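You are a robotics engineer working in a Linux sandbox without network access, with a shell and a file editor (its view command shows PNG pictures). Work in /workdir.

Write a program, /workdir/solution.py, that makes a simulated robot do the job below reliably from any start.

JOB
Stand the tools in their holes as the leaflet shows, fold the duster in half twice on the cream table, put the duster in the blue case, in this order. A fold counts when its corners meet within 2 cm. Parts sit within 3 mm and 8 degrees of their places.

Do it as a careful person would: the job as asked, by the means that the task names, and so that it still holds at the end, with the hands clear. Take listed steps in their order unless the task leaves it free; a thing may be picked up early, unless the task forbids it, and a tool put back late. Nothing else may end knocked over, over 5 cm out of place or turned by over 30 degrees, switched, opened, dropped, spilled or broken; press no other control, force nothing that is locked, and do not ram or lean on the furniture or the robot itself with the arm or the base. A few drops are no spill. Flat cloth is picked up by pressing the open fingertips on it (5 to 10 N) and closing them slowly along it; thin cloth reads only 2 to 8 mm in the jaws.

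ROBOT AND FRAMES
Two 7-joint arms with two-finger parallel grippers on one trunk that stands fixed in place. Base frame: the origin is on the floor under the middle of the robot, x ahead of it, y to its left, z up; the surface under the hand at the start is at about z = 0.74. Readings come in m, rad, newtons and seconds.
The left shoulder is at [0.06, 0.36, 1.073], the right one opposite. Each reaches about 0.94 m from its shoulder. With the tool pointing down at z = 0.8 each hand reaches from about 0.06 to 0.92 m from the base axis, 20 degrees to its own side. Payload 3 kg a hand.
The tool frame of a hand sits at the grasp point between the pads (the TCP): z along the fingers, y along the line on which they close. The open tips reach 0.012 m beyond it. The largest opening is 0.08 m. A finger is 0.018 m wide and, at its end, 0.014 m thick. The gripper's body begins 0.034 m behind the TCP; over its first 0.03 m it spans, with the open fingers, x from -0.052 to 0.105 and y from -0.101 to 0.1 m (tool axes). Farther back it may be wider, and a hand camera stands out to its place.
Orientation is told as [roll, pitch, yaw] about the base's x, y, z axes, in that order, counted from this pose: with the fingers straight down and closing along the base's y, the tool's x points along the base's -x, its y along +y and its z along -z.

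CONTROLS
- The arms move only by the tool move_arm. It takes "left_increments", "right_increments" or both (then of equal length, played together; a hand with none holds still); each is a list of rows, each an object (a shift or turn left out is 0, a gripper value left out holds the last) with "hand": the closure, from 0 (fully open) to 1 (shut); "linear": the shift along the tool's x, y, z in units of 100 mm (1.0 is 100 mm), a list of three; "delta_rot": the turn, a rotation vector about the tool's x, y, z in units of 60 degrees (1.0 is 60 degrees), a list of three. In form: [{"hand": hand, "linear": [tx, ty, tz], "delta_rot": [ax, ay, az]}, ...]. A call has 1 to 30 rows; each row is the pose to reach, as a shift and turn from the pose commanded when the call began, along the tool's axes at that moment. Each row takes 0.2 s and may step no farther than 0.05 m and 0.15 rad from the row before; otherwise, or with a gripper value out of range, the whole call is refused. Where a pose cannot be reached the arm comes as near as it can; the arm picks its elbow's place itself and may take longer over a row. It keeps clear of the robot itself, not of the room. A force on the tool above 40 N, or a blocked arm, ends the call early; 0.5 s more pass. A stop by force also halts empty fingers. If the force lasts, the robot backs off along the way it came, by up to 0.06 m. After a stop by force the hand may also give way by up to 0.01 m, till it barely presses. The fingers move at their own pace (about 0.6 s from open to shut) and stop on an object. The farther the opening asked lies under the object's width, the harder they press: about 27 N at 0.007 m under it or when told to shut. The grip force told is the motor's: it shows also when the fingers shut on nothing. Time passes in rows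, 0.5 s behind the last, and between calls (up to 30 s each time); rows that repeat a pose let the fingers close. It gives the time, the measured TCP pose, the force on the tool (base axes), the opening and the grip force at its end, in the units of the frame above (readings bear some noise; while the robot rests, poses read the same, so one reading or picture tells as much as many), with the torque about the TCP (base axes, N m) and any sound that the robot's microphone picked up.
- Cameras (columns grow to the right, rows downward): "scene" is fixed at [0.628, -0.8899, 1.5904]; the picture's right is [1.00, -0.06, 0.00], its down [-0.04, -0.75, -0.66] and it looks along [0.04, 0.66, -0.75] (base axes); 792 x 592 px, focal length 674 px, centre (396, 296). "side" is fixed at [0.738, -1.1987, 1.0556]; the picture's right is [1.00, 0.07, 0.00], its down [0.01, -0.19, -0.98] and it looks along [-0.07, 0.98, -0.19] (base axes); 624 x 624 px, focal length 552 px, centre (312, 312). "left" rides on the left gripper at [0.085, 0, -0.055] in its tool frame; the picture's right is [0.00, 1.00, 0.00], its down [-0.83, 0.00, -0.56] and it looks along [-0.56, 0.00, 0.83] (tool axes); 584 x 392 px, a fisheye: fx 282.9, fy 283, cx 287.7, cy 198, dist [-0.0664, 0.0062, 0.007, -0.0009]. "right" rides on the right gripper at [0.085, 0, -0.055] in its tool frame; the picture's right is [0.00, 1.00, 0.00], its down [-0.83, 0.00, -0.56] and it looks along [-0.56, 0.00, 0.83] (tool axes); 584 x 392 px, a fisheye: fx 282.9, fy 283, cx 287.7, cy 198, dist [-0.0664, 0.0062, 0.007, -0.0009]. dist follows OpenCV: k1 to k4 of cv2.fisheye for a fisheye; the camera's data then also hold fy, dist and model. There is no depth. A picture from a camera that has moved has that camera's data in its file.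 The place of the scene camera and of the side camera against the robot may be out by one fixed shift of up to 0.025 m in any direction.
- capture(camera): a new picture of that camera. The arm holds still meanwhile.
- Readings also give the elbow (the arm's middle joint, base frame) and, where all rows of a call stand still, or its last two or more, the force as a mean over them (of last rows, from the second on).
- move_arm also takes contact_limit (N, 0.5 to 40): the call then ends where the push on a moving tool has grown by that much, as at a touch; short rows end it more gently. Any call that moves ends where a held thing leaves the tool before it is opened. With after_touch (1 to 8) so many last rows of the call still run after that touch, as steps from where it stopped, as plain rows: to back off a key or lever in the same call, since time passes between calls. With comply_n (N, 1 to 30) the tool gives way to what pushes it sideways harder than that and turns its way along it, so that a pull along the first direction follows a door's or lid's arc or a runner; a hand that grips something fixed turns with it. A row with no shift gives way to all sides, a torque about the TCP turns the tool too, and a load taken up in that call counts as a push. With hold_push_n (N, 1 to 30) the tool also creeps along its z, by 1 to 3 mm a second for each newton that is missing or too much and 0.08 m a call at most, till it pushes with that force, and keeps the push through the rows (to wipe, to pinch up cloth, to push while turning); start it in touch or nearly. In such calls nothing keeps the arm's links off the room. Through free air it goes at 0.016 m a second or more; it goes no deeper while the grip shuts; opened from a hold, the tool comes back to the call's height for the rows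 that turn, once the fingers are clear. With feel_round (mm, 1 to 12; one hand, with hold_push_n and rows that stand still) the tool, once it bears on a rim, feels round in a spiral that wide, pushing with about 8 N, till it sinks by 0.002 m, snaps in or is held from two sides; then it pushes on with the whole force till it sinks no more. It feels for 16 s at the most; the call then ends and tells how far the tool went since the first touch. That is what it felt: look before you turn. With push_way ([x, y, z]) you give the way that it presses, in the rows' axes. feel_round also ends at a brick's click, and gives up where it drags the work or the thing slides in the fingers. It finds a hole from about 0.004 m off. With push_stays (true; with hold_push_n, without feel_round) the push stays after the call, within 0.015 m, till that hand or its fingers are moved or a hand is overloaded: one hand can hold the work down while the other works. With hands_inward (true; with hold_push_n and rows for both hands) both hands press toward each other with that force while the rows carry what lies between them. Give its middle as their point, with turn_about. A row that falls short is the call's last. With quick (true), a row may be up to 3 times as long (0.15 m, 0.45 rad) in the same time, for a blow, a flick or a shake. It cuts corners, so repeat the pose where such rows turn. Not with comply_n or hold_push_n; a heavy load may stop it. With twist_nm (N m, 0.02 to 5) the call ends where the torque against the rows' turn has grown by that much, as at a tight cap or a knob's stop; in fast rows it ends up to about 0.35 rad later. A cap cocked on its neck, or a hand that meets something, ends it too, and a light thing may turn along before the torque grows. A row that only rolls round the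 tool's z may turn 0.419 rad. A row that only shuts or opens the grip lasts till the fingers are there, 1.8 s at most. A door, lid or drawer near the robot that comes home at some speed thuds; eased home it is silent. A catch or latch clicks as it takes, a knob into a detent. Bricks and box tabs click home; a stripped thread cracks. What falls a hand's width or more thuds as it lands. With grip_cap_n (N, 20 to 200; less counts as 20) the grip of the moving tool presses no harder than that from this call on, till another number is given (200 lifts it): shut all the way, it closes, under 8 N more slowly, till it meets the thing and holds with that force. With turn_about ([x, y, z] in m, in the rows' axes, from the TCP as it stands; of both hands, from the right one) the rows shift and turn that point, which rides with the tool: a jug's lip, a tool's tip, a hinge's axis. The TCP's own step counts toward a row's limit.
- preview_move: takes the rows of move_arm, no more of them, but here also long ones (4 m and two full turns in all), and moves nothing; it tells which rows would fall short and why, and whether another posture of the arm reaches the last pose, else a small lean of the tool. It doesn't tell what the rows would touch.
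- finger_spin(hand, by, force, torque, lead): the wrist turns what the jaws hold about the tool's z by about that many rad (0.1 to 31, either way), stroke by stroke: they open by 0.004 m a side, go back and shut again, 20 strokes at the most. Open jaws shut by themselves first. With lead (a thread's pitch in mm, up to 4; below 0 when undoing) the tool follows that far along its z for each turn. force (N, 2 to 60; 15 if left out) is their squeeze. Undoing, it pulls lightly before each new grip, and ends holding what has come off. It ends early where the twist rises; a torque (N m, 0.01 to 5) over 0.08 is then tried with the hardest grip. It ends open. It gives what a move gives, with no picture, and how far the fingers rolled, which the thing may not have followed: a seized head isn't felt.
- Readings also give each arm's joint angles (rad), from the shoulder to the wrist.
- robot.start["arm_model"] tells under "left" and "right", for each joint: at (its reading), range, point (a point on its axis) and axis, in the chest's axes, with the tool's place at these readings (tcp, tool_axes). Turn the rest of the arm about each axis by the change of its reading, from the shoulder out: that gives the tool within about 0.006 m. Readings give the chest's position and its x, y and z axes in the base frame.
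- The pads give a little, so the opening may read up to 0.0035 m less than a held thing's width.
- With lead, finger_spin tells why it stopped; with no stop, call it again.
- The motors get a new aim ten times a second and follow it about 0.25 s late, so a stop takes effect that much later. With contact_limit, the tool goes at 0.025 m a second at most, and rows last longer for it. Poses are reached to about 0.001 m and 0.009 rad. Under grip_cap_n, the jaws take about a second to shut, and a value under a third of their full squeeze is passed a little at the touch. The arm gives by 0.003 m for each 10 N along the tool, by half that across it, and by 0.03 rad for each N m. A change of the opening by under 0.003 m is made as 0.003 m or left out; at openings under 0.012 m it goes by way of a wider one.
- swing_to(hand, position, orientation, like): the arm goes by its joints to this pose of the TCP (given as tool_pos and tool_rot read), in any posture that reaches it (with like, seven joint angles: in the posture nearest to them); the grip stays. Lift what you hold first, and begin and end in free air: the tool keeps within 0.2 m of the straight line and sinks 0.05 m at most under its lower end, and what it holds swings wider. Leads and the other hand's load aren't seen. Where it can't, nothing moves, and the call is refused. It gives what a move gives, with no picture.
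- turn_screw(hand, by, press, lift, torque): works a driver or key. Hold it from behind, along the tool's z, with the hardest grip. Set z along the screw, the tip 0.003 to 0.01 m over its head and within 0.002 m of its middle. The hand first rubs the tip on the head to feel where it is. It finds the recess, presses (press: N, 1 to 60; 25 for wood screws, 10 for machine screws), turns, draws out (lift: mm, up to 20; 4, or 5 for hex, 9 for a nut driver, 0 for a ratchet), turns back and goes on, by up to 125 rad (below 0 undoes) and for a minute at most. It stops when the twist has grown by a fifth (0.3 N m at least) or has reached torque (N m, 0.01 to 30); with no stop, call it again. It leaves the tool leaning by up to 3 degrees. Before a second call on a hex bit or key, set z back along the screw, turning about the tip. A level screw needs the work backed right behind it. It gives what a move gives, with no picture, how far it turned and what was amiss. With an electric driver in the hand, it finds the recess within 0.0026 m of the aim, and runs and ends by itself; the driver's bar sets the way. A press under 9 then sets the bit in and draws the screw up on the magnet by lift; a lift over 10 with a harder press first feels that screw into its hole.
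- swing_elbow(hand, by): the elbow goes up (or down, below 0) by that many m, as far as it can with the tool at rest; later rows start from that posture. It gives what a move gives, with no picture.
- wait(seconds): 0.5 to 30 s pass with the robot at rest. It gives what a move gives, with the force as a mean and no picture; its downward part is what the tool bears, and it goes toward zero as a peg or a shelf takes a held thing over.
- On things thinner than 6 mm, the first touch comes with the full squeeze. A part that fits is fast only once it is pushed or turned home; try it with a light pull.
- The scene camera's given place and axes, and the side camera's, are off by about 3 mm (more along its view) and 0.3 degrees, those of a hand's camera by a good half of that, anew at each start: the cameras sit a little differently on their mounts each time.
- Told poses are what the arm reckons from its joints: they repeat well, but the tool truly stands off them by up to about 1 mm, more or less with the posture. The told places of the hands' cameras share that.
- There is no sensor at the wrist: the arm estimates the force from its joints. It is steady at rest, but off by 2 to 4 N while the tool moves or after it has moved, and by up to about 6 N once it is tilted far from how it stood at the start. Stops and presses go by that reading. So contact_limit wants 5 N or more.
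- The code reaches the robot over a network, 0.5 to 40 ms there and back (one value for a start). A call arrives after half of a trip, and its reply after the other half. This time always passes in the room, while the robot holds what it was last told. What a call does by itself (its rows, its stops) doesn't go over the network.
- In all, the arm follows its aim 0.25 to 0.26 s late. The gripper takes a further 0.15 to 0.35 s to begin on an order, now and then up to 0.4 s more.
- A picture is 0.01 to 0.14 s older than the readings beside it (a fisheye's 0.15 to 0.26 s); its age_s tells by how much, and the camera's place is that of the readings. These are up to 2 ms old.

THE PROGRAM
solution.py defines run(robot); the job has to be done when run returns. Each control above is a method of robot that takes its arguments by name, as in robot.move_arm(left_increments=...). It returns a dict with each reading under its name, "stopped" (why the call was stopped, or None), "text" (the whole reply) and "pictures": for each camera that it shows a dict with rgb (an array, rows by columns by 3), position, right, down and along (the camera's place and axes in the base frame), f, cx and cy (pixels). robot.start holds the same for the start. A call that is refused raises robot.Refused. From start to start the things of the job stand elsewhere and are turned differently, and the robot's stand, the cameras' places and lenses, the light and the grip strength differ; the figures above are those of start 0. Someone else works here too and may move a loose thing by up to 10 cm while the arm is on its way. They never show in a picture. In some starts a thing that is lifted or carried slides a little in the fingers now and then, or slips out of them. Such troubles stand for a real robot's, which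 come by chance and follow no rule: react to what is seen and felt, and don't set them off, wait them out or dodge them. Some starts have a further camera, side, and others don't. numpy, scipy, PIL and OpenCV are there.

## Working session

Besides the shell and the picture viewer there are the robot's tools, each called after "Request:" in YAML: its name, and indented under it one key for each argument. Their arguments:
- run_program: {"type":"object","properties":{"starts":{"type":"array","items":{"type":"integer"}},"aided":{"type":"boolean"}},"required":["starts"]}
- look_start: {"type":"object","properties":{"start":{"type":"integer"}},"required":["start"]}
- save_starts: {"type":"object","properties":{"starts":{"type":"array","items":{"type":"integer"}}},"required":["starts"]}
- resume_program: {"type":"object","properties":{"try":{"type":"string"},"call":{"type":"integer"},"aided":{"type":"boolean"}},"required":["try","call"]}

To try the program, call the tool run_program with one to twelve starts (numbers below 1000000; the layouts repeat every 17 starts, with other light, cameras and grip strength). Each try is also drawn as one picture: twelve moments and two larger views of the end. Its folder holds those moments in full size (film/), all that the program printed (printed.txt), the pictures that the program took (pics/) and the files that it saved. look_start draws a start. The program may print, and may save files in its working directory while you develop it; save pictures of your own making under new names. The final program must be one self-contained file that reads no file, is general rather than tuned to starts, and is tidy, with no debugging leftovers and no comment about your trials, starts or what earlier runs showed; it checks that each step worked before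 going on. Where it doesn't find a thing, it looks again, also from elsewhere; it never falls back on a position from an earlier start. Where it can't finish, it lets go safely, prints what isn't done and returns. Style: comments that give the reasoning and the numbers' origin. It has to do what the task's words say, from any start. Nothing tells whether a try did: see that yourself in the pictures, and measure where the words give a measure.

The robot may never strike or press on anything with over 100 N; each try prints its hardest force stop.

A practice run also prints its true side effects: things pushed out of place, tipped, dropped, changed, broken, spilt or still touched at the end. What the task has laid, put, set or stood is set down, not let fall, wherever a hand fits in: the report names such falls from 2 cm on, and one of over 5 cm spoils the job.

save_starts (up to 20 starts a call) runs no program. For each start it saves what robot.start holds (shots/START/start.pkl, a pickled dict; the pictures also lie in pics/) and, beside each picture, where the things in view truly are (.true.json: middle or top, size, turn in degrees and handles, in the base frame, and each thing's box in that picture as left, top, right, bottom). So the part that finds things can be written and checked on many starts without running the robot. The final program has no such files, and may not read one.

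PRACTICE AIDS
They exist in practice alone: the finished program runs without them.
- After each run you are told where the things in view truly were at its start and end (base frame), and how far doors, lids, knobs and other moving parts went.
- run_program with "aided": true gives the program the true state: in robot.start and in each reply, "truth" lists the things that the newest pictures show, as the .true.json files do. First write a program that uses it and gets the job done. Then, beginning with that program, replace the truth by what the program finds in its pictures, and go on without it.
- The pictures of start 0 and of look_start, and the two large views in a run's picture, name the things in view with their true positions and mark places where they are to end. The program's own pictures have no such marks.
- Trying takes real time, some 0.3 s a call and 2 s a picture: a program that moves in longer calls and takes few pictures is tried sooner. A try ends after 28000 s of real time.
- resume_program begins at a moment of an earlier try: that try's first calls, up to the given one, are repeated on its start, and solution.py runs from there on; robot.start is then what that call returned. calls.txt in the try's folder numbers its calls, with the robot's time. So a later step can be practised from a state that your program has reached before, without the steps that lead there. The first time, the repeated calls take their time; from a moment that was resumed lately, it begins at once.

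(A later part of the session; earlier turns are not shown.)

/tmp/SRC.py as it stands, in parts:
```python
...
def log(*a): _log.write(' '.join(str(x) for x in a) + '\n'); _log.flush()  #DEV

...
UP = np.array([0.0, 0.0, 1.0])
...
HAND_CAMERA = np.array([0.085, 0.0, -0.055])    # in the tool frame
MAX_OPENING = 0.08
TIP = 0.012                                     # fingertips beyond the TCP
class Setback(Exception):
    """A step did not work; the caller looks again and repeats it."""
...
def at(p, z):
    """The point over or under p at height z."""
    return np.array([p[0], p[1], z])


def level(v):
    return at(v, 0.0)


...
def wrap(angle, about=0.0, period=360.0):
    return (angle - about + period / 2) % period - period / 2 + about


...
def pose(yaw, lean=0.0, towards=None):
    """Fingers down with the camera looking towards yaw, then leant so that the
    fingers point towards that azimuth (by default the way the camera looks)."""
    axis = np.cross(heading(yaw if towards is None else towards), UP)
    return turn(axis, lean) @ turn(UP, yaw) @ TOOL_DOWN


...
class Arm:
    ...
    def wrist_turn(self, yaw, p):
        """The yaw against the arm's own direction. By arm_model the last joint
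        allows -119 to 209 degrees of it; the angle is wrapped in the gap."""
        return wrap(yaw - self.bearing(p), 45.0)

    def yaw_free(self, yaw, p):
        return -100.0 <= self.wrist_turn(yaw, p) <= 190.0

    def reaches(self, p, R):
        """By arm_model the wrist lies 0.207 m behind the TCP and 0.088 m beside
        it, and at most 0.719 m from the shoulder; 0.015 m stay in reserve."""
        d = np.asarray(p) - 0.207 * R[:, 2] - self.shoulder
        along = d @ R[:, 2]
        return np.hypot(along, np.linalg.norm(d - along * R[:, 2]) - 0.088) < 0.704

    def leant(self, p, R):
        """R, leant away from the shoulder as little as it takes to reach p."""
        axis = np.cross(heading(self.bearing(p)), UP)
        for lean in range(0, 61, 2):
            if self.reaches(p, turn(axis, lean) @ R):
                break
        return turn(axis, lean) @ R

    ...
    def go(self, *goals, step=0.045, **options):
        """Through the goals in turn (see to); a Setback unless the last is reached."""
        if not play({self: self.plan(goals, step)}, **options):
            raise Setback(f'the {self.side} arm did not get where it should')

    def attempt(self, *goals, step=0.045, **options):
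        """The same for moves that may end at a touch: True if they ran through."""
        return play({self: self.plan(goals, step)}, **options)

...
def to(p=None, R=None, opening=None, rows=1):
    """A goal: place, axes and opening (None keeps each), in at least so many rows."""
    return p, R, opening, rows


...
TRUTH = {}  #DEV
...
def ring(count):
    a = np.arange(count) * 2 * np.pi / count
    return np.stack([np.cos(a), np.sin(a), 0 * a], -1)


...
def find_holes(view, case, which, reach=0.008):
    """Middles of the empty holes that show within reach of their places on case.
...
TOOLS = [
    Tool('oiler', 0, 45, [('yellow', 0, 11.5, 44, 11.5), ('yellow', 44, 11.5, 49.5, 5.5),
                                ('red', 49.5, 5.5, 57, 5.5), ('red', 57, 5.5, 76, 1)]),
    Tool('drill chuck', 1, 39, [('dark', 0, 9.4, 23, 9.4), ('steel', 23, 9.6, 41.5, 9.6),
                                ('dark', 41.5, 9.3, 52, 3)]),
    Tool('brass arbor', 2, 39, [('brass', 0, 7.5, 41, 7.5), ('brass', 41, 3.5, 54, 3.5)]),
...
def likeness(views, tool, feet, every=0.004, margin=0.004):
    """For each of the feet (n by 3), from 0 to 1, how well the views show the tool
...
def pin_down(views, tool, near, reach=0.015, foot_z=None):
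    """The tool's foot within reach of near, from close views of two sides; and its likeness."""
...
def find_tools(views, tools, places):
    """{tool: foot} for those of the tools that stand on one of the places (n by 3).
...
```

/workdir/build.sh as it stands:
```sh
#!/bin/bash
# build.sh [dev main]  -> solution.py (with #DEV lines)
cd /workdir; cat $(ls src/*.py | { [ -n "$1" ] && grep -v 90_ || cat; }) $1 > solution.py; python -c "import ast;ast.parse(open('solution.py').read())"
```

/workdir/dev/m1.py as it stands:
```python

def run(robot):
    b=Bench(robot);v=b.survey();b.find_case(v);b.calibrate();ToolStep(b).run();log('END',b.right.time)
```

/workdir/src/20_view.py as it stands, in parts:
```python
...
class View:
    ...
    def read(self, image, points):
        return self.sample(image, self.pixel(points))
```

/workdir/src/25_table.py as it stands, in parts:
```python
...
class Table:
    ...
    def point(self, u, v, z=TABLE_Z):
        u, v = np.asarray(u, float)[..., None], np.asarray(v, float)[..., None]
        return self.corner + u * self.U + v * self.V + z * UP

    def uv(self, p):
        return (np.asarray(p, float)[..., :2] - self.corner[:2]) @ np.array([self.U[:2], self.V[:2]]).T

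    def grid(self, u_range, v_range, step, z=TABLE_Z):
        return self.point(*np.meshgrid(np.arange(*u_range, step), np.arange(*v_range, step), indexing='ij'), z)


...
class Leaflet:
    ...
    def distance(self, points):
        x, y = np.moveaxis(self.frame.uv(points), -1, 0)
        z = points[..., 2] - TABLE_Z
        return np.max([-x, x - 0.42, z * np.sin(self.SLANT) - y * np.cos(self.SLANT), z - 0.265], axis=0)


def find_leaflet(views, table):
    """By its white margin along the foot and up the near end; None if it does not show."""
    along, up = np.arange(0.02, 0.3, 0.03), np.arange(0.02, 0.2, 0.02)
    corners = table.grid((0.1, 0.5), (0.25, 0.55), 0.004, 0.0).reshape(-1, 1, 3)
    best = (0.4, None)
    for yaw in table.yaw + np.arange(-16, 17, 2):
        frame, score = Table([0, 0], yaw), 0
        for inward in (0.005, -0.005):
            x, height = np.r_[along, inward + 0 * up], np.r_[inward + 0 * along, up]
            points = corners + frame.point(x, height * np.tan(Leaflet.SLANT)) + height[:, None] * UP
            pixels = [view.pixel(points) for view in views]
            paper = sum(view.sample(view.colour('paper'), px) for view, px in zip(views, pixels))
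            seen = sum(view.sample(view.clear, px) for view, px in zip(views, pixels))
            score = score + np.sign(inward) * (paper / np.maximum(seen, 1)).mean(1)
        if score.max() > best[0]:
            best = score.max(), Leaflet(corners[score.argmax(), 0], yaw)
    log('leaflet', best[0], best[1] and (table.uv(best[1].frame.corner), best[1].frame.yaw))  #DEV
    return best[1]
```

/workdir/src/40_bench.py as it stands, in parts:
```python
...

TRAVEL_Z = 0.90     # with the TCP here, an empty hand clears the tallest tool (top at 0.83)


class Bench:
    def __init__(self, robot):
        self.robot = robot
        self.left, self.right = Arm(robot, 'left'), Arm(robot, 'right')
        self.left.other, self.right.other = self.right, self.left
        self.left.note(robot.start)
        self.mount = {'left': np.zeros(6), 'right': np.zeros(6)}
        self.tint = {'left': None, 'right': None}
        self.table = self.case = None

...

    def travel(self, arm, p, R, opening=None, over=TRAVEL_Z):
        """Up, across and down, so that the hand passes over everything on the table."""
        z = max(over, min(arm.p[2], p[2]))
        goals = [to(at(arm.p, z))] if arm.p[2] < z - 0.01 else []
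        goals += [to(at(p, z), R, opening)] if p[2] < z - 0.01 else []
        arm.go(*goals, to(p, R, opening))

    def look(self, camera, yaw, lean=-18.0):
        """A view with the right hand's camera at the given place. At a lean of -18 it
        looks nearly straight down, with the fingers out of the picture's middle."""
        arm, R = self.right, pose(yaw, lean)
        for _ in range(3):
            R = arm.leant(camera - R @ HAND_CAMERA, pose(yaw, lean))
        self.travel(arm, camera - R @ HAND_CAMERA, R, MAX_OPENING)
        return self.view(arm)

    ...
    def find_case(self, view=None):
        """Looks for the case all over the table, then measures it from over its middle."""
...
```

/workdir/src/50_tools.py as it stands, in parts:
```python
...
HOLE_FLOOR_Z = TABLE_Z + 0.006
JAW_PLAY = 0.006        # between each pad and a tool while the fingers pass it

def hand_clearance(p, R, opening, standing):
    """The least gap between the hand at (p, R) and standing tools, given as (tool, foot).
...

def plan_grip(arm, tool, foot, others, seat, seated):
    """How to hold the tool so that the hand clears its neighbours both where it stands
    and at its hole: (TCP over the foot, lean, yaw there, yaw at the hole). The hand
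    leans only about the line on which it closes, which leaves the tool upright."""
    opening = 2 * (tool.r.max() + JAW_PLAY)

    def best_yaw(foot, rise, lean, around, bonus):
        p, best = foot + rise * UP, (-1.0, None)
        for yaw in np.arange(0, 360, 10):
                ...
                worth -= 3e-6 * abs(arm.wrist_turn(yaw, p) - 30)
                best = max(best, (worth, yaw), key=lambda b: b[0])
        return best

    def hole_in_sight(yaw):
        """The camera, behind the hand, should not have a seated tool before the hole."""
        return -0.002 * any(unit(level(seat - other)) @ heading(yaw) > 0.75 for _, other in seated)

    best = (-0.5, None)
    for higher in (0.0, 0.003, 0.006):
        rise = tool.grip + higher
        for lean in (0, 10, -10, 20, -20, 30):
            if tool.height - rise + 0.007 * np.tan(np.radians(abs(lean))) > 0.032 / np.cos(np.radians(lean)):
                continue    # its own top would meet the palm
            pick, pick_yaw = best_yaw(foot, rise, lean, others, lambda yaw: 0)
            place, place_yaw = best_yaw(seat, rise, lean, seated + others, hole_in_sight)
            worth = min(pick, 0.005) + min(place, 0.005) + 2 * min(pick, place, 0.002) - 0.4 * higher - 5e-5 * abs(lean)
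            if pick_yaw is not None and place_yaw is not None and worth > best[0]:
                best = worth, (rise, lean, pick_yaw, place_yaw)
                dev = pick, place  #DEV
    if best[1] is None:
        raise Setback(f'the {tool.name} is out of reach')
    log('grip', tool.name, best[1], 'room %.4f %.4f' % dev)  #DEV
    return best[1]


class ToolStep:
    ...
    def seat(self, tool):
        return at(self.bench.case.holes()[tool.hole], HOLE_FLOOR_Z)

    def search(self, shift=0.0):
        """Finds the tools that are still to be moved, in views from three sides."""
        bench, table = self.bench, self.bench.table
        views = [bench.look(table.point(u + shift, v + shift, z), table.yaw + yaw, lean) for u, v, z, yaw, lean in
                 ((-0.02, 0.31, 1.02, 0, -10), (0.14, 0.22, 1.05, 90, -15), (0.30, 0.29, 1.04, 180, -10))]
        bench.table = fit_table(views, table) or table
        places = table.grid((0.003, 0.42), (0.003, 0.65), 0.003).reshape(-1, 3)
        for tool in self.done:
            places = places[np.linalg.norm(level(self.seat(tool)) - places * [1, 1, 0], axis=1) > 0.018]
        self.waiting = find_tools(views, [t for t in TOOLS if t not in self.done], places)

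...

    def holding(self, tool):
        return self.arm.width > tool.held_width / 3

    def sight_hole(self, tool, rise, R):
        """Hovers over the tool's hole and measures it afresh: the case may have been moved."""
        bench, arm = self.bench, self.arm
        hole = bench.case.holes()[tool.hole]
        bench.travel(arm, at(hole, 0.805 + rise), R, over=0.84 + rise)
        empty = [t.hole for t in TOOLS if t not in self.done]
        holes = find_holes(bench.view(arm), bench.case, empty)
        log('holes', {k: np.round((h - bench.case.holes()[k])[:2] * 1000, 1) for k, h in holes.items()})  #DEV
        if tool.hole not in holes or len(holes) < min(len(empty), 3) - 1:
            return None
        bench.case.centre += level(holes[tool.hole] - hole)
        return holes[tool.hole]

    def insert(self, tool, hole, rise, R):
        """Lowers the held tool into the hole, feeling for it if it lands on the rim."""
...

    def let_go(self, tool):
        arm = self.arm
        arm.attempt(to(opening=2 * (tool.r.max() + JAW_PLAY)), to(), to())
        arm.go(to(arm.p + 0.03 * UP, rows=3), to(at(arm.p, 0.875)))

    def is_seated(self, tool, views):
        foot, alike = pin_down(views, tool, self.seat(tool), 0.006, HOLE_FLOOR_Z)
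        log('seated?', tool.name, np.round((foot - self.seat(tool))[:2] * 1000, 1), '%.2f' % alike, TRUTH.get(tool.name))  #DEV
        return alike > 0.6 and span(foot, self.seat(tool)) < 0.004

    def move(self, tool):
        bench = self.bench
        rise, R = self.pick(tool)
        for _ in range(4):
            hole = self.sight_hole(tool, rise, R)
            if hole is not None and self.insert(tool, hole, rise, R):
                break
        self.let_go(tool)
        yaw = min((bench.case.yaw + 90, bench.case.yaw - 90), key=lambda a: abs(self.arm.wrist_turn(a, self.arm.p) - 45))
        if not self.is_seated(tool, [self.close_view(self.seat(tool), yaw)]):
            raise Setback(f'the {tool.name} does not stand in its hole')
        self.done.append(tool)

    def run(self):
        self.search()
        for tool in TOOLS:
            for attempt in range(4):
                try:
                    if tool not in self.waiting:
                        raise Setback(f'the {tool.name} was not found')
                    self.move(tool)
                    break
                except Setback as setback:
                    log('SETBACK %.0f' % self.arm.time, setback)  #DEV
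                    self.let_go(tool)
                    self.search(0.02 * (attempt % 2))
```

```bash
cd /workdir; cat > ed.py <<'E'
def sub(f,a,b):
    f='/workdir/'+f;s=open(f).read();assert s.count(a)==1,(f,a,s.count(a));open(f,'w').write(s.replace(a,b))
def between(f,a,b,new):
    """replace from the start of a up to (not including) b; b None = end of file"""
    f='/workdir/'+f;s=open(f).read();assert s.count(a)==1,(f,a,s.count(a));i=s.index(a);j=len(s) if b is None else s.index(b,i+1);open(f,'w').write(s[:i]+new+s[j:])
E
python - <<'E'
from ed import *
sub('src/25_table.py',"best = (0.4, None)","best = (0.6, None)")
sub('src/40_bench.py',"(top at 0.83)\n","""(top at 0.83)
WALL_V = 0.635      # the table is this deep and stands against the wall
# Points on the hand's outside (tool frame): the palm from the task, the camera, the wrist.
HULL = np.vstack([[(x, y, z) for x in (-0.052, 0.035) for y in np.linspace(-0.101, 0.101, 9) for z in (-0.034, -0.07, -0.11)],
                  [(x, y, z) for x in (0.06, 0.085, 0.11) for y in (-0.025, 0.025) for z in (-0.034, -0.07, -0.11)],
                  *(0.06 * ring(12) - depth * UP for depth in (0.15, 0.2, 0.25))])
""")
sub('src/40_bench.py',"self.table = self.case = None","self.table = self.case = self.leaflet = None")
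between('src/40_bench.py',"    def travel(","    def look(",'''    def room(self, p, R):
        """The hand's distance from the tall things: the leaflet and the wall."""
        if self.leaflet is None:
            return 1.0
        points = p + HULL @ R.T
        return min(self.leaflet.distance(points).min(), WALL_V - self.table.uv(points)[:, 1].max())

    def travel(self, arm, p, R, opening=None, over=TRAVEL_Z):
        """Up, across and down, so that the hand passes over everything on the table.
        If it would brush the leaflet or the wall, it does its turning further in front."""
        z = max(over, min(arm.p[2], p[2]))
        up = [to(at(arm.p, z))] if arm.p[2] < z - 0.01 else []
        down = [to(at(p, z), R, opening)] if p[2] < z - 0.01 else []
        routes = [up + down + [to(p, R, opening)]]
        if self.leaflet is not None:
            front = self.table.point(0.12, 0.25, z)
            routes.append(up + [to(front), to(front, R)] + down + [to(p, R, opening)])
        arm.go(*max(routes, key=lambda goals: min(0.005, *(self.room(*row[:2]) for row in arm.plan(goals, 0.03)))))

''')
sub('src/40_bench.py',"self.travel(arm, camera - R @ HAND_CAMERA, R, MAX_OPENING)","self.travel(arm, camera - R @ HAND_CAMERA, R)")
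between('src/50_tools.py',"def plan_grip(","    def hole_in_sight",'''def plan_grip(bench, tool, foot, others, seat, seated, held=None):
    """How to hold the tool so that the hand clears its neighbours both where it stands
    and at its hole: (TCP over the foot, lean, yaw there, yaw at the hole). The hand
    leans only about the line on which it closes, which leaves the tool upright.
    held is (TCP over the foot, lean) of a tool that is already in the hand."""
    arm, opening = bench.right, 2 * (tool.r.max() + JAW_PLAY)

    def best_yaw(foot, rise, lean, around, bonus):
        p, best = foot + rise * UP, (-1.0, None)
        for yaw in range(0, 360, 10):
            R = pose(yaw, lean)
            if arm.yaw_free(yaw, p) and arm.reaches(p, R):
                # 5 mm are room enough; beyond that an easy wrist counts for more.
                worth = min(hand_clearance(p, R, opening, around), bench.room(p, R) - 0.005,
                            bench.room(at(p, TRAVEL_Z), R) - 0.005, 0.005)
                worth += bonus(yaw) - 3e-6 * abs(arm.wrist_turn(yaw, p) - 30)
                best = max(best, (worth, yaw), key=lambda b: b[0])
        return best

''')
between('src/50_tools.py',"    best = (-0.5, None)\n    for higher","    if best[1] is None",'''    best = (-0.5, None)
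    grips = [(tool.grip + higher, lean) for higher in (0.0, 0.003, 0.006) for lean in (0, 10, -10, 20, -20, 30)]
    for rise, lean in [held] if held else grips:
        if not held and tool.height - rise + 0.007 * np.tan(np.radians(abs(lean))) > 0.032 / np.cos(np.radians(lean)):
            continue    # its own top would meet the palm
        pick, pick_yaw = (0.005, 0) if held else best_yaw(foot, rise, lean, others, lambda yaw: 0)
        place, place_yaw = best_yaw(seat, rise, lean, seated + others, hole_in_sight)
        worth = pick + place + 2 * min(pick, place, 0.002) - 0.4 * (rise - tool.grip) - 5e-5 * abs(lean)
        if pick_yaw is not None and place_yaw is not None and worth > best[0]:
            best = worth, (rise, lean, pick_yaw, place_yaw)
            dev = pick, place  #DEV
''')
between('src/50_tools.py',"        places = table.grid((0.003","    def holding(",'''        bench.leaflet = find_leaflet(views, table) or bench.leaflet
        places = table.grid((0.003, 0.42), (0.003, 0.65), 0.003).reshape(-1, 3)
        for tool in self.done:
            places = places[np.linalg.norm(level(self.seat(tool)) - places * [1, 1, 0], axis=1) > 0.018]
        self.waiting = find_tools(views, [t for t in TOOLS if t not in self.done], places)

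    def close_view(self, p, yaw):
        """From over p, 25 mm above the tallest tool, so that p shows between the fingers."""
        p = at(p, 0.865)
        self.bench.travel(self.arm, p, self.arm.leant(p, pose(yaw)), MAX_OPENING, over=0.865)
        return self.bench.view(self.arm)

    def plan(self, tool, foot=None, held=None):
        others = [item for item in self.waiting.items() if item[0] is not tool]
        seated = [(t, self.seat(t)) for t in self.done]
        return plan_grip(self.bench, tool, foot, others + seated, self.seat(tool), seated, held)

    def pick(self, tool):
        """Takes the tool; returns the TCP's height over its foot and the hand's lean."""
        bench, arm, near = self.bench, self.arm, self.waiting[tool]

        def awkward(yaw, wanted):
            p = at(near, 0.865)
            clear = arm.yaw_free(yaw, p) and bench.room(p, arm.leant(p, pose(yaw))) > 0.008
            return not clear, abs(wrap(yaw - wanted[0], 0, wanted[1])) + 0.02 * abs(arm.wrist_turn(yaw, p) - 45)

        planned = self.plan(tool, near)[2]
        yaw = min(range(0, 360, 10), key=lambda a: awkward(a, (planned, 360)))
        across = min(range(0, 360, 10), key=lambda a: awkward(a, (yaw + 90, 180)))
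        views = [self.close_view(near, across), self.close_view(near, yaw)]
        foot, alike = pin_down(views, tool, near)
        each = min(likeness([view], tool, foot[None], 0.002, 0.002)[0] for view in views)
        log('pin', tool.name, foot, '%.2f %.2f' % (alike, each), TRUTH.get(tool.name, {}).get('centre'))  #DEV
        if alike < 0.6 or each < 0.3:
            raise Setback(f'the {tool.name} is no longer where it was')
        rise, lean, yaw, _ = self.plan(tool, foot)
        p, R = foot + rise * UP, pose(yaw, lean)
        bench.travel(arm, at(p, 0.875), R, 2 * (tool.r.max() + JAW_PLAY), over=0.865)
        arm.go(to(at(p, foot[2] + tool.height + TIP + 0.012), R, rows=3))
        if not arm.attempt(to(p, R), step=0.005, contact_limit=7):
            raise Setback(f'the hand met something over the {tool.name}')
        arm.attempt(to(p, R), to(opening=0.0), to())
        log('grasp', arm.width, arm.p - p, arm.force)  #DEV
        if abs(arm.width + 0.001 - tool.held_width) > 0.0035:
            raise Setback(f'the {tool.name} is not between the pads')
        rise = arm.p[2] - foot[2]
        del self.waiting[tool]
        arm.go(to(arm.p + 0.02 * UP, rows=3), to(at(arm.p, CARRY_Z + rise)), step=0.03)
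        return rise, lean

''')
sub('src/50_tools.py',"JAW_PLAY = 0.006 ","CARRY_Z = 0.84          # a carried tool's foot, over the tallest of the others\nJAW_PLAY = 0.006 ")
between('src/50_tools.py',"        bench.travel(arm, at(hole, 0.805","        empty =","        bench.travel(arm, at(hole, CARRY_Z + rise), R, over=CARRY_Z + rise)\n")
sub('src/50_tools.py',"        if tool.hole not in holes or len(holes) < min(len(empty), 3) - 1:","        T = TRUTH.get(tool.name); T and log('inhand', np.round((arm.p - rise * UP + tool.height / 2 * UP - T['centre']) * 1000, 1), T['tilt'], arm.width)  #DEV\n        if tool.hole not in holes:")
between('src/50_tools.py',"    def let_go(","    def run(",'''    def let_go(self, tool):
        arm = self.arm
        arm.attempt(to(opening=2 * (tool.r.max() + JAW_PLAY)), to(), to())
        arm.go(to(arm.p + 0.03 * UP, rows=3), to(at(arm.p, 0.875)), to(opening=MAX_OPENING))

    def move(self, tool):
        bench = self.bench
        rise, lean = self.pick(tool)
        for _ in range(4):
            R = pose(self.plan(tool, held=(rise, lean))[3], lean)
            hole = self.sight_hole(tool, rise, R)
            if hole is None:
                log('CASE LOST')  #DEV
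                bench.find_case()
            elif self.insert(tool, hole, rise, R):
                break
        self.let_go(tool)
        view = bench.view(self.arm)
        log('seated?', tool.name, TRUTH.get(tool.name), list(find_holes(view, bench.case, [t.hole for t in TOOLS if t not in self.done])))  #DEV
        self.done.append(tool)

''')
E
./build.sh dev/m1.py
```

```text
(no output)
```

Request:
run_program:
  starts: [39,40,41,42,43,44,45,46,47,48,49,50]
  aided: true

```text
start 39: the program ran to its end; ended at 216 s after 145 calls; force stops 0; side effects: none; picture: runs/024_start39/film.png
truly, at the start (base frame, m): blue case middle [0.493, -0.043, 0.753], turned -39.0 degrees; oiler middle [0.631, 0.256, 0.778], turned -125.0 degrees; drill chuck middle [0.619, 0.073, 0.772], turned -45.0 degrees; brass arbor middle [0.7, 0.069, 0.767], turned -169.0 degrees; chip brush middle [0.547, 0.144, 0.787], turned -45.0 degrees; marking crayon middle [0.641, 0.05, 0.781], turned -45.0 degrees; tommy bar middle [0.596, 0.095, 0.778], turned -45.0 degrees; duster middle [0.705, -0.143, 0.759], its own corners [[0.704, -0.045, 0.741], [0.761, -0.122, 0.741], [0.708, -0.202, 0.741], [0.665, -0.069, 0.754]], 22% lying open; cream table top [0.958, -0.294, 0.74], turned -45.0 degrees; blue case inside top [0.479, -0.061, 0.744], turned -39.0 degrees; tool block middle [0.605, 0.086, 0.749], turned -45.0 degrees
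truly, at the end (base frame, m): blue case middle [0.493, -0.043, 0.753], turned -39.0 degrees; oiler middle [0.493, 0.077, 0.784], turned 85.0 degrees; drill chuck middle [0.522, 0.052, 0.772], turned -25.0 degrees; brass arbor middle [0.548, 0.033, 0.773], turned -49.0 degrees; chip brush middle [0.571, 0.013, 0.787], turned -24.0 degrees; marking crayon middle [0.592, -0.004, 0.781], turned -55.0 degrees; tommy bar middle [0.612, -0.021, 0.778], turned -5.0 degrees; duster middle [0.705, -0.143, 0.759], its own corners [[0.704, -0.045, 0.741], [0.761, -0.122, 0.741], [0.708, -0.202, 0.741], [0.665, -0.069, 0.754]], 22% lying open; cream table top [0.958, -0.294, 0.74], turned -45.0 degrees; blue case inside top [0.479, -0.061, 0.744], turned -39.0 degrees; tool block middle [0.605, 0.086, 0.749], turned -45.0 degrees; leaflet middle [0.953, -0.06, 0.873], turned -44.0 degrees

start 40: the program crashed; ended at 62 s after 39 calls; force stops 0; side effects: none; picture: runs/024_start40/film.png
truly, at the start (base frame, m): blue case middle [0.444, -0.255, 0.753], turned 57.0 degrees; oiler middle [0.454, -0.042, 0.778], turned -15.0 degrees; drill chuck middle [0.633, -0.075, 0.766], turned 101.0 degrees; brass arbor middle [0.527, -0.13, 0.767], turned 3.0 degrees; chip brush middle [0.477, 0.003, 0.787], turned -45.0 degrees; marking crayon middle [0.571, -0.091, 0.781], turned -45.0 degrees; tommy bar middle [0.525, -0.046, 0.778], turned -45.0 degrees; duster middle [0.665, -0.304, 0.76], its own corners [[0.668, -0.208, 0.745], [0.714, -0.284, 0.741], [0.705, -0.365, 0.768], [0.573, -0.279, 0.745]], 21% lying open; cream table top [0.887, -0.435, 0.74], turned -45.0 degrees; blue case inside top [0.463, -0.267, 0.744], turned 57.0 degrees; tool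 block middle [0.535, -0.055, 0.749], turned -45.0 degrees; leaflet middle [0.9, -0.15, 0.873], turned -47.0 degrees
truly, at the end (base frame, m): blue case middle [0.444, -0.255, 0.753], turned 57.0 degrees; oiler middle [0.411, -0.274, 0.756], turned -136.0 degrees; drill chuck middle [0.633, -0.075, 0.766], turned 101.0 degrees; brass arbor middle [0.527, -0.13, 0.767], turned 3.0 degrees; chip brush middle [0.477, 0.003, 0.787], turned -45.0 degrees; marking crayon middle [0.571, -0.091, 0.781], turned -45.0 degrees; tommy bar middle [0.525, -0.046, 0.778], turned -45.0 degrees; duster middle [0.665, -0.304, 0.76], its own corners [[0.668, -0.208, 0.745], [0.714, -0.284, 0.741], [0.705, -0.365, 0.768], [0.573, -0.279, 0.745]], 21% lying open; cream table top [0.887, -0.435, 0.74], turned -45.0 degrees; blue case inside top [0.463, -0.267, 0.744], turned 57.0 degrees; tool block middle [0.535, -0.055, 0.749], turned -45.0 degrees
Traceback (most recent call last):
  File "solution.py", line 997, in run
    self.move(tool)
    ~~~~~~~~~^^^^^^
  File "solution.py", line 979, in move
    hole = self.sight_hole(tool, rise, R)
  File "solution.py", line 947, in sight_hole
    bench.travel(arm, at(hole, CARRY_Z + rise), R, over=CARRY_Z + rise)
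    ~~~~~~~~~~~~^^^^^^^^^^^^^^^^^^^^^^^^^^^^^^^^^^^^^^^^^^^^^^^^^^^^^^^
  File "solution.py", line 747, in travel
    arm.go(*max(routes, key=lambda goals: min(0.005, *(self.room(*row[:2]) for row in arm.plan(goals, 0.03)))))
    ~~~~~~^^^^^^^^^^^^^^^^^^^^^^^^^^^^^^^^^^^^^^^^^^^^^^^^^^^^^^^^^^^^^^^^^^^^^^^^^^^^^^^^^^^^^^^^^^^^^^^^^^^^^
  File "solution.py", line 176, in go
    raise Setback(f'the {self.side} arm did not get where it should')
<run_path>.Setback: the right arm did not get where it should

During handling of the above exception, another exception occurred:

Traceback (most recent call last):
  File "solution.py", line 1005, in run
    b=Bench(robot);v=b.survey();b.find_case(v);b.calibrate();ToolStep(b).run();log('END',b.right.time)
                                                             ~~~~~~~~~~~~~~~^^
  File "solution.py", line 1001, in run
    self.let_go(tool)
    ~~~~~~~~~~~^^^^^^
  File "solution.py", line 972, in let_go
    arm.go(to(arm.p + 0.03 * UP, rows=3), to(at(arm.p, 0.875)), to(opening=MAX_OPENING))
    ~~~~~~^^^^^^^^^^^^^^^^^^^^^^^^^^^^^^^^^^^^^^^^^^^^^^^^^^^^^^^^^^^^^^^^^^^^^^^^^^^^^^
  File "solution.py", line 176, in go
    raise Setback(f'the {self.side} arm did not get where it should')
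<run_path>.Setback: the right arm did not get where it should

start 41: the program ran to its end; ended at 399 s after 219 calls; force stops 0; side effects: none; picture: runs/024_start41/film.png
truly, at the start (base frame, m): blue case middle [0.496, -0.111, 0.753], turned -136.0 degrees; oiler middle [0.63, -0.042, 0.778], turned -89.0 degrees; drill chuck middle [0.566, 0.083, 0.766], turned -112.0 degrees; brass arbor middle [0.579, 0.135, 0.767], turned 46.0 degrees; chip brush middle [0.64, 0.12, 0.787], turned -53.0 degrees; marking crayon middle [0.72, 0.014, 0.781], turned -53.0 degrees; tommy bar middle [0.682, 0.065, 0.778], turned -53.0 degrees; duster middle [0.742, -0.255, 0.761], its own corners [[0.752, -0.153, 0.741], [0.797, -0.236, 0.741], [0.753, -0.326, 0.789], [0.679, -0.206, 0.75]], 22% lying open; cream table top [0.993, -0.329, 0.74], turned -45.0 degrees; blue case inside top [0.48, -0.094, 0.744], turned -136.0 degrees; tool block middle [0.69, 0.055, 0.749], turned -53.0 degrees
truly, at the end (base frame, m): blue case middle [0.493, -0.111, 0.753], turned -135.0 degrees; oiler middle [0.612, -0.124, 0.784], turned -94.0 degrees; drill chuck middle [0.601, 0.088, 0.75], turned -85.0 degrees; brass arbor middle [0.562, -0.174, 0.773], turned 79.0 degrees; chip brush middle [0.54, -0.195, 0.787], turned -72.0 degrees; marking crayon middle [0.521, -0.214, 0.781], turned -47.0 degrees; tommy bar middle [0.503, -0.232, 0.778], turned -69.0 degrees; duster middle [0.742, -0.255, 0.761], its own corners [[0.752, -0.153, 0.741], [0.797, -0.236, 0.741], [0.753, -0.326, 0.789], [0.679, -0.206, 0.75]], 22% lying open; cream table top [0.993, -0.329, 0.74], turned -45.0 degrees; blue case inside top [0.477, -0.094, 0.744], turned -135.0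 degrees; tool block middle [0.69, 0.055, 0.749], turned -53.0 degrees

start 42: the program crashed; ended at 27 s after 17 calls; force stops 0; side effects: none; picture: runs/024_start42/film.png
truly, at the start (base frame, m): blue case middle [0.442, -0.234, 0.753], turned 143.0 degrees; oiler middle [0.424, -0.027, 0.778], turned 161.0 degrees; drill chuck middle [0.5, -0.062, 0.766], turned 56.0 degrees; brass arbor middle [0.599, -0.105, 0.767], turned -112.0 degrees; chip brush middle [0.522, 0.025, 0.787], turned -45.0 degrees; marking crayon middle [0.617, -0.069, 0.781], turned -45.0 degrees; tommy bar middle [0.572, -0.024, 0.778], turned -45.0 degrees; duster middle [0.624, -0.335, 0.756], its own corners [[0.644, -0.23, 0.749], [0.683, -0.308, 0.741], [0.647, -0.399, 0.741], [0.51, -0.345, 0.749]], 32% lying open; cream table top [0.887, -0.435, 0.74], turned -45.0 degrees; blue case inside top [0.456, -0.216, 0.744], turned 143.0 degrees; tool block middle [0.581, -0.033, 0.749], turned -45.0 degrees
truly, at the end (base frame, m): blue case middle [0.442, -0.234, 0.753], turned 143.0 degrees; oiler middle [0.424, -0.027, 0.778], turned 161.0 degrees; drill chuck middle [0.5, -0.062, 0.766], turned 56.0 degrees; brass arbor middle [0.599, -0.105, 0.767], turned -112.0 degrees; chip brush middle [0.522, 0.025, 0.787], turned -45.0 degrees; marking crayon middle [0.617, -0.069, 0.781], turned -45.0 degrees; tommy bar middle [0.572, -0.024, 0.778], turned -45.0 degrees; duster middle [0.624, -0.335, 0.756], its own corners [[0.644, -0.23, 0.749], [0.683, -0.308, 0.741], [0.647, -0.399, 0.741], [0.51, -0.345, 0.749]], 32% lying open; cream table top [0.887, -0.435, 0.74], turned -45.0 degrees; blue case inside top [0.456, -0.216, 0.744], turned 143.0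 degrees; tool block middle [0.581, -0.033, 0.749], turned -45.0 degrees
Traceback (most recent call last):
  File "solution.py", line 1005, in run
    b=Bench(robot);v=b.survey();b.find_case(v);b.calibrate();ToolStep(b).run();log('END',b.right.time)
                                                             ~~~~~~~~~~~~~~~^^
  File "solution.py", line 991, in run
    self.search()
    ~~~~~~~~~~~^^
  File "solution.py", line 887, in search
    views = [bench.look(table.point(u + shift, v + shift, z), table.yaw + yaw, lean) for u, v, z, yaw, lean in
             ~~~~~~~~~~^^^^^^^^^^^^^^^^^^^^^^^^^^^^^^^^^^^^^^^^^^^^^^^^^^^^^^^^^^^^^
  File "solution.py", line 755, in look
    self.travel(arm, camera - R @ HAND_CAMERA, R)
    ~~~~~~~~~~~^^^^^^^^^^^^^^^^^^^^^^^^^^^^^^^^^^
  File "solution.py", line 747, in travel
    arm.go(*max(routes, key=lambda goals: min(0.005, *(self.room(*row[:2]) for row in arm.plan(goals, 0.03)))))
    ~~~~~~^^^^^^^^^^^^^^^^^^^^^^^^^^^^^^^^^^^^^^^^^^^^^^^^^^^^^^^^^^^^^^^^^^^^^^^^^^^^^^^^^^^^^^^^^^^^^^^^^^^^^
  File "solution.py", line 176, in go
    raise Setback(f'the {self.side} arm did not get where it should')
<run_path>.Setback: the right arm did not get where it should

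start 43: the program ran to its end; ended at 348 s after 209 calls; force stops 0; side effects: none; picture: runs/024_start43/film.png
truly, at the start (base frame, m): blue case middle [0.485, -0.133, 0.753], turned -35.0 degrees; oiler middle [0.594, 0.093, 0.778], turned 102.0 degrees; drill chuck middle [0.708, -0.004, 0.766], turned 119.0 degrees; brass arbor middle [0.641, 0.067, 0.767], turned 103.0 degrees; chip brush middle [0.546, 0.063, 0.787], turned -43.0 degrees; marking crayon middle [0.642, -0.029, 0.781], turned -43.0 degrees; tommy bar middle [0.596, 0.015, 0.778], turned -43.0 degrees; duster middle [0.707, -0.29, 0.761], its own corners [[0.717, -0.188, 0.741], [0.761, -0.271, 0.741], [0.717, -0.361, 0.789], [0.643, -0.241, 0.75]], 22% lying open; cream table top [0.958, -0.364, 0.74], turned -45.0 degrees; blue case inside top [0.472, -0.152, 0.744], turned -35.0 degrees; tool block middle [0.605, 0.006, 0.749], turned -43.0 degrees; leaflet middle [0.948, -0.115, 0.873], turned -40.0 degrees
truly, at the end (base frame, m): blue case middle [0.483, -0.135, 0.753], turned -35.0 degrees; oiler middle [0.475, -0.016, 0.784], turned 92.0 degrees; drill chuck middle [0.708, -0.004, 0.766], turned 119.0 degrees; brass arbor middle [0.532, -0.056, 0.773], turned 3.0 degrees; chip brush middle [0.558, -0.073, 0.787], turned -20.0 degrees; marking crayon middle [0.579, -0.089, 0.781], turned -54.0 degrees; tommy bar middle [0.6, -0.104, 0.778], turned -6.0 degrees; duster middle [0.707, -0.29, 0.761], its own corners [[0.717, -0.188, 0.741], [0.761, -0.271, 0.741], [0.717, -0.361, 0.789], [0.643, -0.241, 0.75]], 22% lying open; cream table top [0.958, -0.364, 0.74], turned -45.0 degrees; blue case inside top [0.47, -0.154, 0.744], turned -35.0 degrees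; tool block middle [0.605, 0.006, 0.749], turned -43.0 degrees; leaflet middle [0.948, -0.115, 0.873], turned -40.0 degrees

start 44: the program ran to its end; ended at 251 s after 149 calls; force stops 0; side effects: none; picture: runs/024_start44/film.png
truly, at the start (base frame, m): blue case middle [0.512, -0.219, 0.753], turned 124.0 degrees; oiler middle [0.572, -0.022, 0.784], turned -45.0 degrees; drill chuck middle [0.697, -0.062, 0.766], turned 108.0 degrees; brass arbor middle [0.627, -0.013, 0.767], turned -116.0 degrees; chip brush middle [0.547, 0.003, 0.787], turned -45.0 degrees; marking crayon middle [0.641, -0.091, 0.781], turned -45.0 degrees; tommy bar middle [0.596, -0.046, 0.778], turned -45.0 degrees; duster middle [0.707, -0.361, 0.761], its own corners [[0.717, -0.259, 0.741], [0.762, -0.341, 0.741], [0.718, -0.431, 0.789], [0.643, -0.312, 0.75]], 22% lying open; cream table top [0.958, -0.435, 0.74], turned -45.0 degrees; blue case inside top [0.531, -0.206, 0.744], turned 124.0 degrees; tool block middle [0.605, -0.055, 0.749], turned -45.0 degrees
truly, at the end (base frame, m): blue case middle [0.511, -0.221, 0.753], turned 124.0 degrees; oiler middle [0.478, -0.336, 0.784], turned 16.0 degrees; drill chuck middle [0.456, -0.304, 0.772], turned -162.0 degrees; brass arbor middle [0.438, -0.278, 0.773], turned 2.0 degrees; chip brush middle [0.421, -0.253, 0.787], turned -37.0 degrees; marking crayon middle [0.405, -0.231, 0.781], turned -125.0 degrees; tommy bar middle [0.391, -0.209, 0.778], turned -154.0 degrees; duster middle [0.707, -0.361, 0.761], its own corners [[0.717, -0.259, 0.741], [0.762, -0.341, 0.741], [0.718, -0.431, 0.789], [0.643, -0.312, 0.75]], 22% lying open; cream table top [0.958, -0.435, 0.74], turned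 -45.0 degrees; blue case inside top [0.53, -0.208, 0.744], turned 124.0 degrees; tool block middle [0.605, -0.055, 0.749], turned -45.0 degrees

start 45: the program ran to its end; ended at 398 s after 216 calls; force stops 0; side effects: none; picture: runs/024_start45/film.png
truly, at the start (base frame, m): blue case middle [0.486, -0.056, 0.753], turned -49.0 degrees; oiler middle [0.595, 0.219, 0.778], turned -130.0 degrees; drill chuck middle [0.619, 0.073, 0.772], turned -45.0 degrees; brass arbor middle [0.686, 0.084, 0.767], turned 135.0 degrees; chip brush middle [0.547, 0.144, 0.787], turned -45.0 degrees; marking crayon middle [0.641, 0.05, 0.781], turned -45.0 degrees; tommy bar middle [0.596, 0.095, 0.778], turned -45.0 degrees; duster middle [0.717, -0.157, 0.763], its own corners [[0.711, -0.062, 0.755], [0.773, -0.138, 0.741], [0.732, -0.224, 0.741], [0.668, -0.1, 0.756]], 21% lying open; cream table top [0.958, -0.293, 0.74], turned -45.0 degrees; blue case inside top [0.468, -0.071, 0.744], turned -49.0 degrees; tool block middle [0.605, 0.086, 0.749], turned -45.0 degrees
truly, at the end (base frame, m): blue case middle [0.484, -0.056, 0.753], turned -50.0 degrees; oiler middle [0.507, 0.061, 0.784], turned 69.0 degrees; drill chuck middle [0.619, 0.073, 0.772], turned -45.0 degrees; brass arbor middle [0.552, 0.007, 0.773], turned -55.0 degrees; chip brush middle [0.571, -0.015, 0.787], turned -30.0 degrees; marking crayon middle [0.589, -0.036, 0.781], turned -68.0 degrees; tommy bar middle [0.605, -0.056, 0.778], turned -16.0 degrees; duster middle [0.717, -0.157, 0.763], its own corners [[0.711, -0.062, 0.755], [0.773, -0.138, 0.741], [0.732, -0.224, 0.741], [0.668, -0.1, 0.756]], 21% lying open; cream table top [0.958, -0.293, 0.74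], turned -45.0 degrees; blue case inside top [0.466, -0.071, 0.744], turned -50.0 degrees; tool block middle [0.605, 0.086, 0.749], turned -45.0 degrees; leaflet middle [0.955, -0.041, 0.873], turned -50.0 degrees

start 46: the program ran to its end; ended at 267 s after 149 calls; force stops 0; side effects: none; picture: runs/024_start46/film.png
truly, at the start (base frame, m): blue case middle [0.524, -0.264, 0.753], turned 28.0 degrees; oiler middle [0.615, 0.007, 0.778], turned 110.0 degrees; drill chuck middle [0.655, 0.162, 0.766], turned -138.0 degrees; brass arbor middle [0.537, -0.043, 0.767], turned 15.0 degrees; chip brush middle [0.547, 0.003, 0.787], turned -45.0 degrees; marking crayon middle [0.641, -0.091, 0.781], turned -45.0 degrees; tommy bar middle [0.596, -0.046, 0.778], turned -45.0 degrees; duster middle [0.703, -0.373, 0.757], its own corners [[0.716, -0.259, 0.741], [0.762, -0.342, 0.741], [0.719, -0.459, 0.744], [0.599, -0.395, 0.777]], 27% lying open; cream table top [0.958, -0.435, 0.74], turned -45.0 degrees; blue case inside top [0.534, -0.284, 0.744], turned 28.0 degrees; tool block middle [0.605, -0.055, 0.749], turned -45.0 degrees
truly, at the end (base frame, m): blue case middle [0.522, -0.264, 0.753], turned 28.0 degrees; oiler middle [0.411, -0.218, 0.784], turned -29.0 degrees; drill chuck middle [0.443, -0.201, 0.772], turned -28.0 degrees; brass arbor middle [0.474, -0.185, 0.773], turned 146.0 degrees; chip brush middle [0.5, -0.171, 0.787], turned -47.0 degrees; marking crayon middle [0.522, -0.158, 0.781], turned 96.0 degrees; tommy bar middle [0.546, -0.147, 0.778], turned 88.0 degrees; duster middle [0.703, -0.373, 0.757], its own corners [[0.716, -0.259, 0.741], [0.762, -0.342, 0.741], [0.719, -0.459, 0.744], [0.599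, -0.395, 0.776]], 28% lying open; cream table top [0.958, -0.435, 0.74], turned -45.0 degrees; blue case inside top [0.532, -0.285, 0.744], turned 28.0 degrees; tool block middle [0.605, -0.055, 0.749], turned -45.0 degrees; leaflet middle [0.958, -0.183, 0.873], turned -43.0 degrees

start 47: the program ran to its end; ended at 265 s after 164 calls; force stops 0; side effects: none; picture: runs/024_start47/film.png
truly, at the start (base frame, m): blue case middle [0.422, -0.237, 0.753], turned -139.0 degrees; oiler middle [0.452, 0.031, 0.778], turned 130.0 degrees; drill chuck middle [0.501, -0.078, 0.766], turned -36.0 degrees; brass arbor middle [0.464, -0.056, 0.767], turned -145.0 degrees; chip brush middle [0.519, 0.008, 0.787], turned -43.0 degrees; marking crayon middle [0.617, -0.083, 0.781], turned -43.0 degrees; tommy bar middle [0.57, -0.039, 0.778], turned -43.0 degrees; duster middle [0.614, -0.311, 0.757], its own corners [[0.618, -0.195, 0.741], [0.674, -0.277, 0.742], [0.608, -0.371, 0.741], [0.523, -0.328, 0.741]], 28% lying open; cream table top [0.887, -0.435, 0.74], turned -45.0 degrees; blue case inside top [0.406, -0.22, 0.744], turned -139.0 degrees; tool block middle [0.579, -0.048, 0.749], turned -43.0 degrees
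truly, at the end (base frame, m): blue case middle [0.418, -0.237, 0.753], turned -139.0 degrees; oiler middle [0.535, -0.257, 0.784], turned 170.0 degrees; drill chuck middle [0.508, -0.283, 0.772], turned -96.0 degrees; brass arbor middle [0.483, -0.303, 0.773], turned -172.0 degrees; chip brush middle [0.461, -0.324, 0.787], turned -74.0 degrees; marking crayon middle [0.44, -0.341, 0.781], turned -61.0 degrees; tommy bar middle [0.42, -0.359, 0.778], turned -73.0 degrees; duster middle [0.614, -0.311, 0.757], its own corners [[0.608, -0.193, 0.741], [0.674, -0.277, 0.742], [0.608, -0.371, 0.741], [0.523, -0.328, 0.741]], 28% lying open; cream table top [0.887, -0.435, 0.74], turned -45.0 degrees; blue case inside top [0.403, -0.22, 0.744], turned -139.0 degrees; tool block middle [0.579, -0.048, 0.749], turned -43.0 degrees

start 48: the program ran to its end; ended at 259 s after 169 calls; force stops 0; side effects: none; picture: runs/024_start48/film.png
truly, at the start (base frame, m): blue case middle [0.594, -0.139, 0.753], turned -50.0 degrees; oiler middle [0.663, 0.123, 0.778], turned 77.0 degrees; drill chuck middle [0.695, 0.072, 0.766], turned -57.0 degrees; brass arbor middle [0.494, -0.049, 0.767], turned -24.0 degrees; chip brush middle [0.618, 0.073, 0.787], turned -45.0 degrees; marking crayon middle [0.712, -0.021, 0.781], turned -45.0 degrees; tommy bar middle [0.667, 0.025, 0.778], turned -45.0 degrees; duster middle [0.749, -0.279, 0.757], its own corners [[0.754, -0.169, 0.741], [0.81, -0.247, 0.741], [0.743, -0.345, 0.741], [0.667, -0.258, 0.764]], 25% lying open; cream table top [1.029, -0.364, 0.74], turned -45.0 degrees; blue case inside top [0.576, -0.153, 0.744], turned -50.0 degrees; tool block middle [0.676, 0.015, 0.749], turned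 -45.0 degrees
truly, at the end (base frame, m): blue case middle [0.592, -0.141, 0.753], turned -50.0 degrees; oiler middle [0.614, -0.023, 0.784], turned -87.0 degrees; drill chuck middle [0.638, -0.051, 0.772], turned -148.0 degrees; brass arbor middle [0.66, -0.077, 0.773], turned 10.0 degrees; chip brush middle [0.679, -0.1, 0.787], turned -15.0 degrees; marking crayon middle [0.697, -0.12, 0.781], turned -104.0 degrees; tommy bar middle [0.714, -0.141, 0.778], turned -5.0 degrees; duster middle [0.749, -0.279, 0.757], its own corners [[0.754, -0.169, 0.741], [0.81, -0.247, 0.741], [0.743, -0.345, 0.741], [0.667, -0.258, 0.764]], 25% lying open; cream table top [1.029, -0.364, 0.74], turned -45.0 degrees; blue case inside top [0.575, -0.156, 0.744], turned -50.0 degrees; tool block middle [0.676, 0.015, 0.749], turned -45.0 degrees; leaflet middle [1.038, -0.128, 0.873], turned -42.0 degrees

start 49: the program ran to its end; ended at 233 s after 147 calls; force stops 0; side effects: none; picture: runs/024_start49/film.png
truly, at the start (base frame, m): blue case middle [0.442, -0.19, 0.753], turned 47.0 degrees; oiler middle [0.52, -0.06, 0.778], turned 115.0 degrees; drill chuck middle [0.478, -0.011, 0.766], turned 33.0 degrees; brass arbor middle [0.568, -0.104, 0.767], turned -39.0 degrees; chip brush middle [0.521, 0.024, 0.787], turned -45.0 degrees; marking crayon middle [0.615, -0.071, 0.781], turned -45.0 degrees; tommy bar middle [0.57, -0.025, 0.778], turned -45.0 degrees; duster middle [0.631, -0.319, 0.758], its own corners [[0.645, -0.204, 0.744], [0.694, -0.287, 0.741], [0.608, -0.371, 0.741], [0.58, -0.264, 0.75]], 28% lying open; cream table top [0.923, -0.4, 0.74], turned -45.0 degrees; blue case inside top [0.459, -0.206, 0.744], turned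 47.0 degrees; tool block middle [0.579, -0.035, 0.749], turned -45.0 degrees
truly, at the end (base frame, m): blue case middle [0.442, -0.193, 0.753], turned 48.0 degrees; oiler middle [0.323, -0.186, 0.784], turned 117.0 degrees; drill chuck middle [0.347, -0.158, 0.772], turned 172.0 degrees; brass arbor middle [0.37, -0.135, 0.773], turned 107.0 degrees; chip brush middle [0.39, -0.112, 0.787], turned -27.0 degrees; marking crayon middle [0.409, -0.092, 0.781], turned 92.0 degrees; tommy bar middle [0.425, -0.072, 0.778], turned 85.0 degrees; duster middle [0.631, -0.319, 0.758], its own corners [[0.645, -0.204, 0.744], [0.694, -0.287, 0.741], [0.608, -0.371, 0.741], [0.58, -0.264, 0.75]], 28% lying open; cream table top [0.923, -0.4, 0.74], turned -45.0 degrees; blue case inside top [0.459, -0.209, 0.744], turned 48.0 degrees; tool block middle [0.579, -0.035, 0.749], turned -45.0 degrees

start 50: the program ran to its end; ended at 219 s after 145 calls; force stops 0; side effects: none; picture: runs/024_start50/film.png
truly, at the start (base frame, m): blue case middle [0.452, -0.213, 0.753], turned -136.0 degrees; oiler middle [0.617, -0.06, 0.778], turned 157.0 degrees; drill chuck middle [0.554, -0.005, 0.766], turned -126.0 degrees; brass arbor middle [0.557, 0.134, 0.767], turned 111.0 degrees; chip brush middle [0.47, -0.021, 0.787], turned -46.0 degrees; marking crayon middle [0.562, -0.117, 0.781], turned -46.0 degrees; tommy bar middle [0.518, -0.071, 0.778], turned -46.0 degrees; duster middle [0.647, -0.306, 0.756], its own corners [[0.671, -0.192, 0.741], [0.708, -0.275, 0.741], [0.66, -0.394, 0.741], [0.539, -0.304, 0.741]], 34% lying open; cream table top [0.887, -0.435, 0.74], turned -45.0 degrees; blue case inside top [0.436, -0.197, 0.744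], turned -136.0 degrees; tool block middle [0.527, -0.08, 0.749], turned -46.0 degrees
truly, at the end (base frame, m): blue case middle [0.452, -0.213, 0.753], turned -136.0 degrees; oiler middle [0.571, -0.227, 0.784], turned 148.0 degrees; drill chuck middle [0.544, -0.253, 0.772], turned 99.0 degrees; brass arbor middle [0.521, -0.276, 0.773], turned 72.0 degrees; chip brush middle [0.499, -0.297, 0.787], turned -77.0 degrees; marking crayon middle [0.48, -0.316, 0.781], turned -26.0 degrees; tommy bar middle [0.461, -0.335, 0.778], turned -77.0 degrees; duster middle [0.647, -0.306, 0.756], its own corners [[0.671, -0.192, 0.741], [0.708, -0.275, 0.741], [0.66, -0.394, 0.741], [0.539, -0.304, 0.741]], 34% lying open; cream table top [0.887, -0.435, 0.74], turned -45.0 degrees; blue case inside top [0.436, -0.197, 0.744], turned -136.0 degrees; tool block middle [0.527, -0.08, 0.749], turned -46.0 degrees
```

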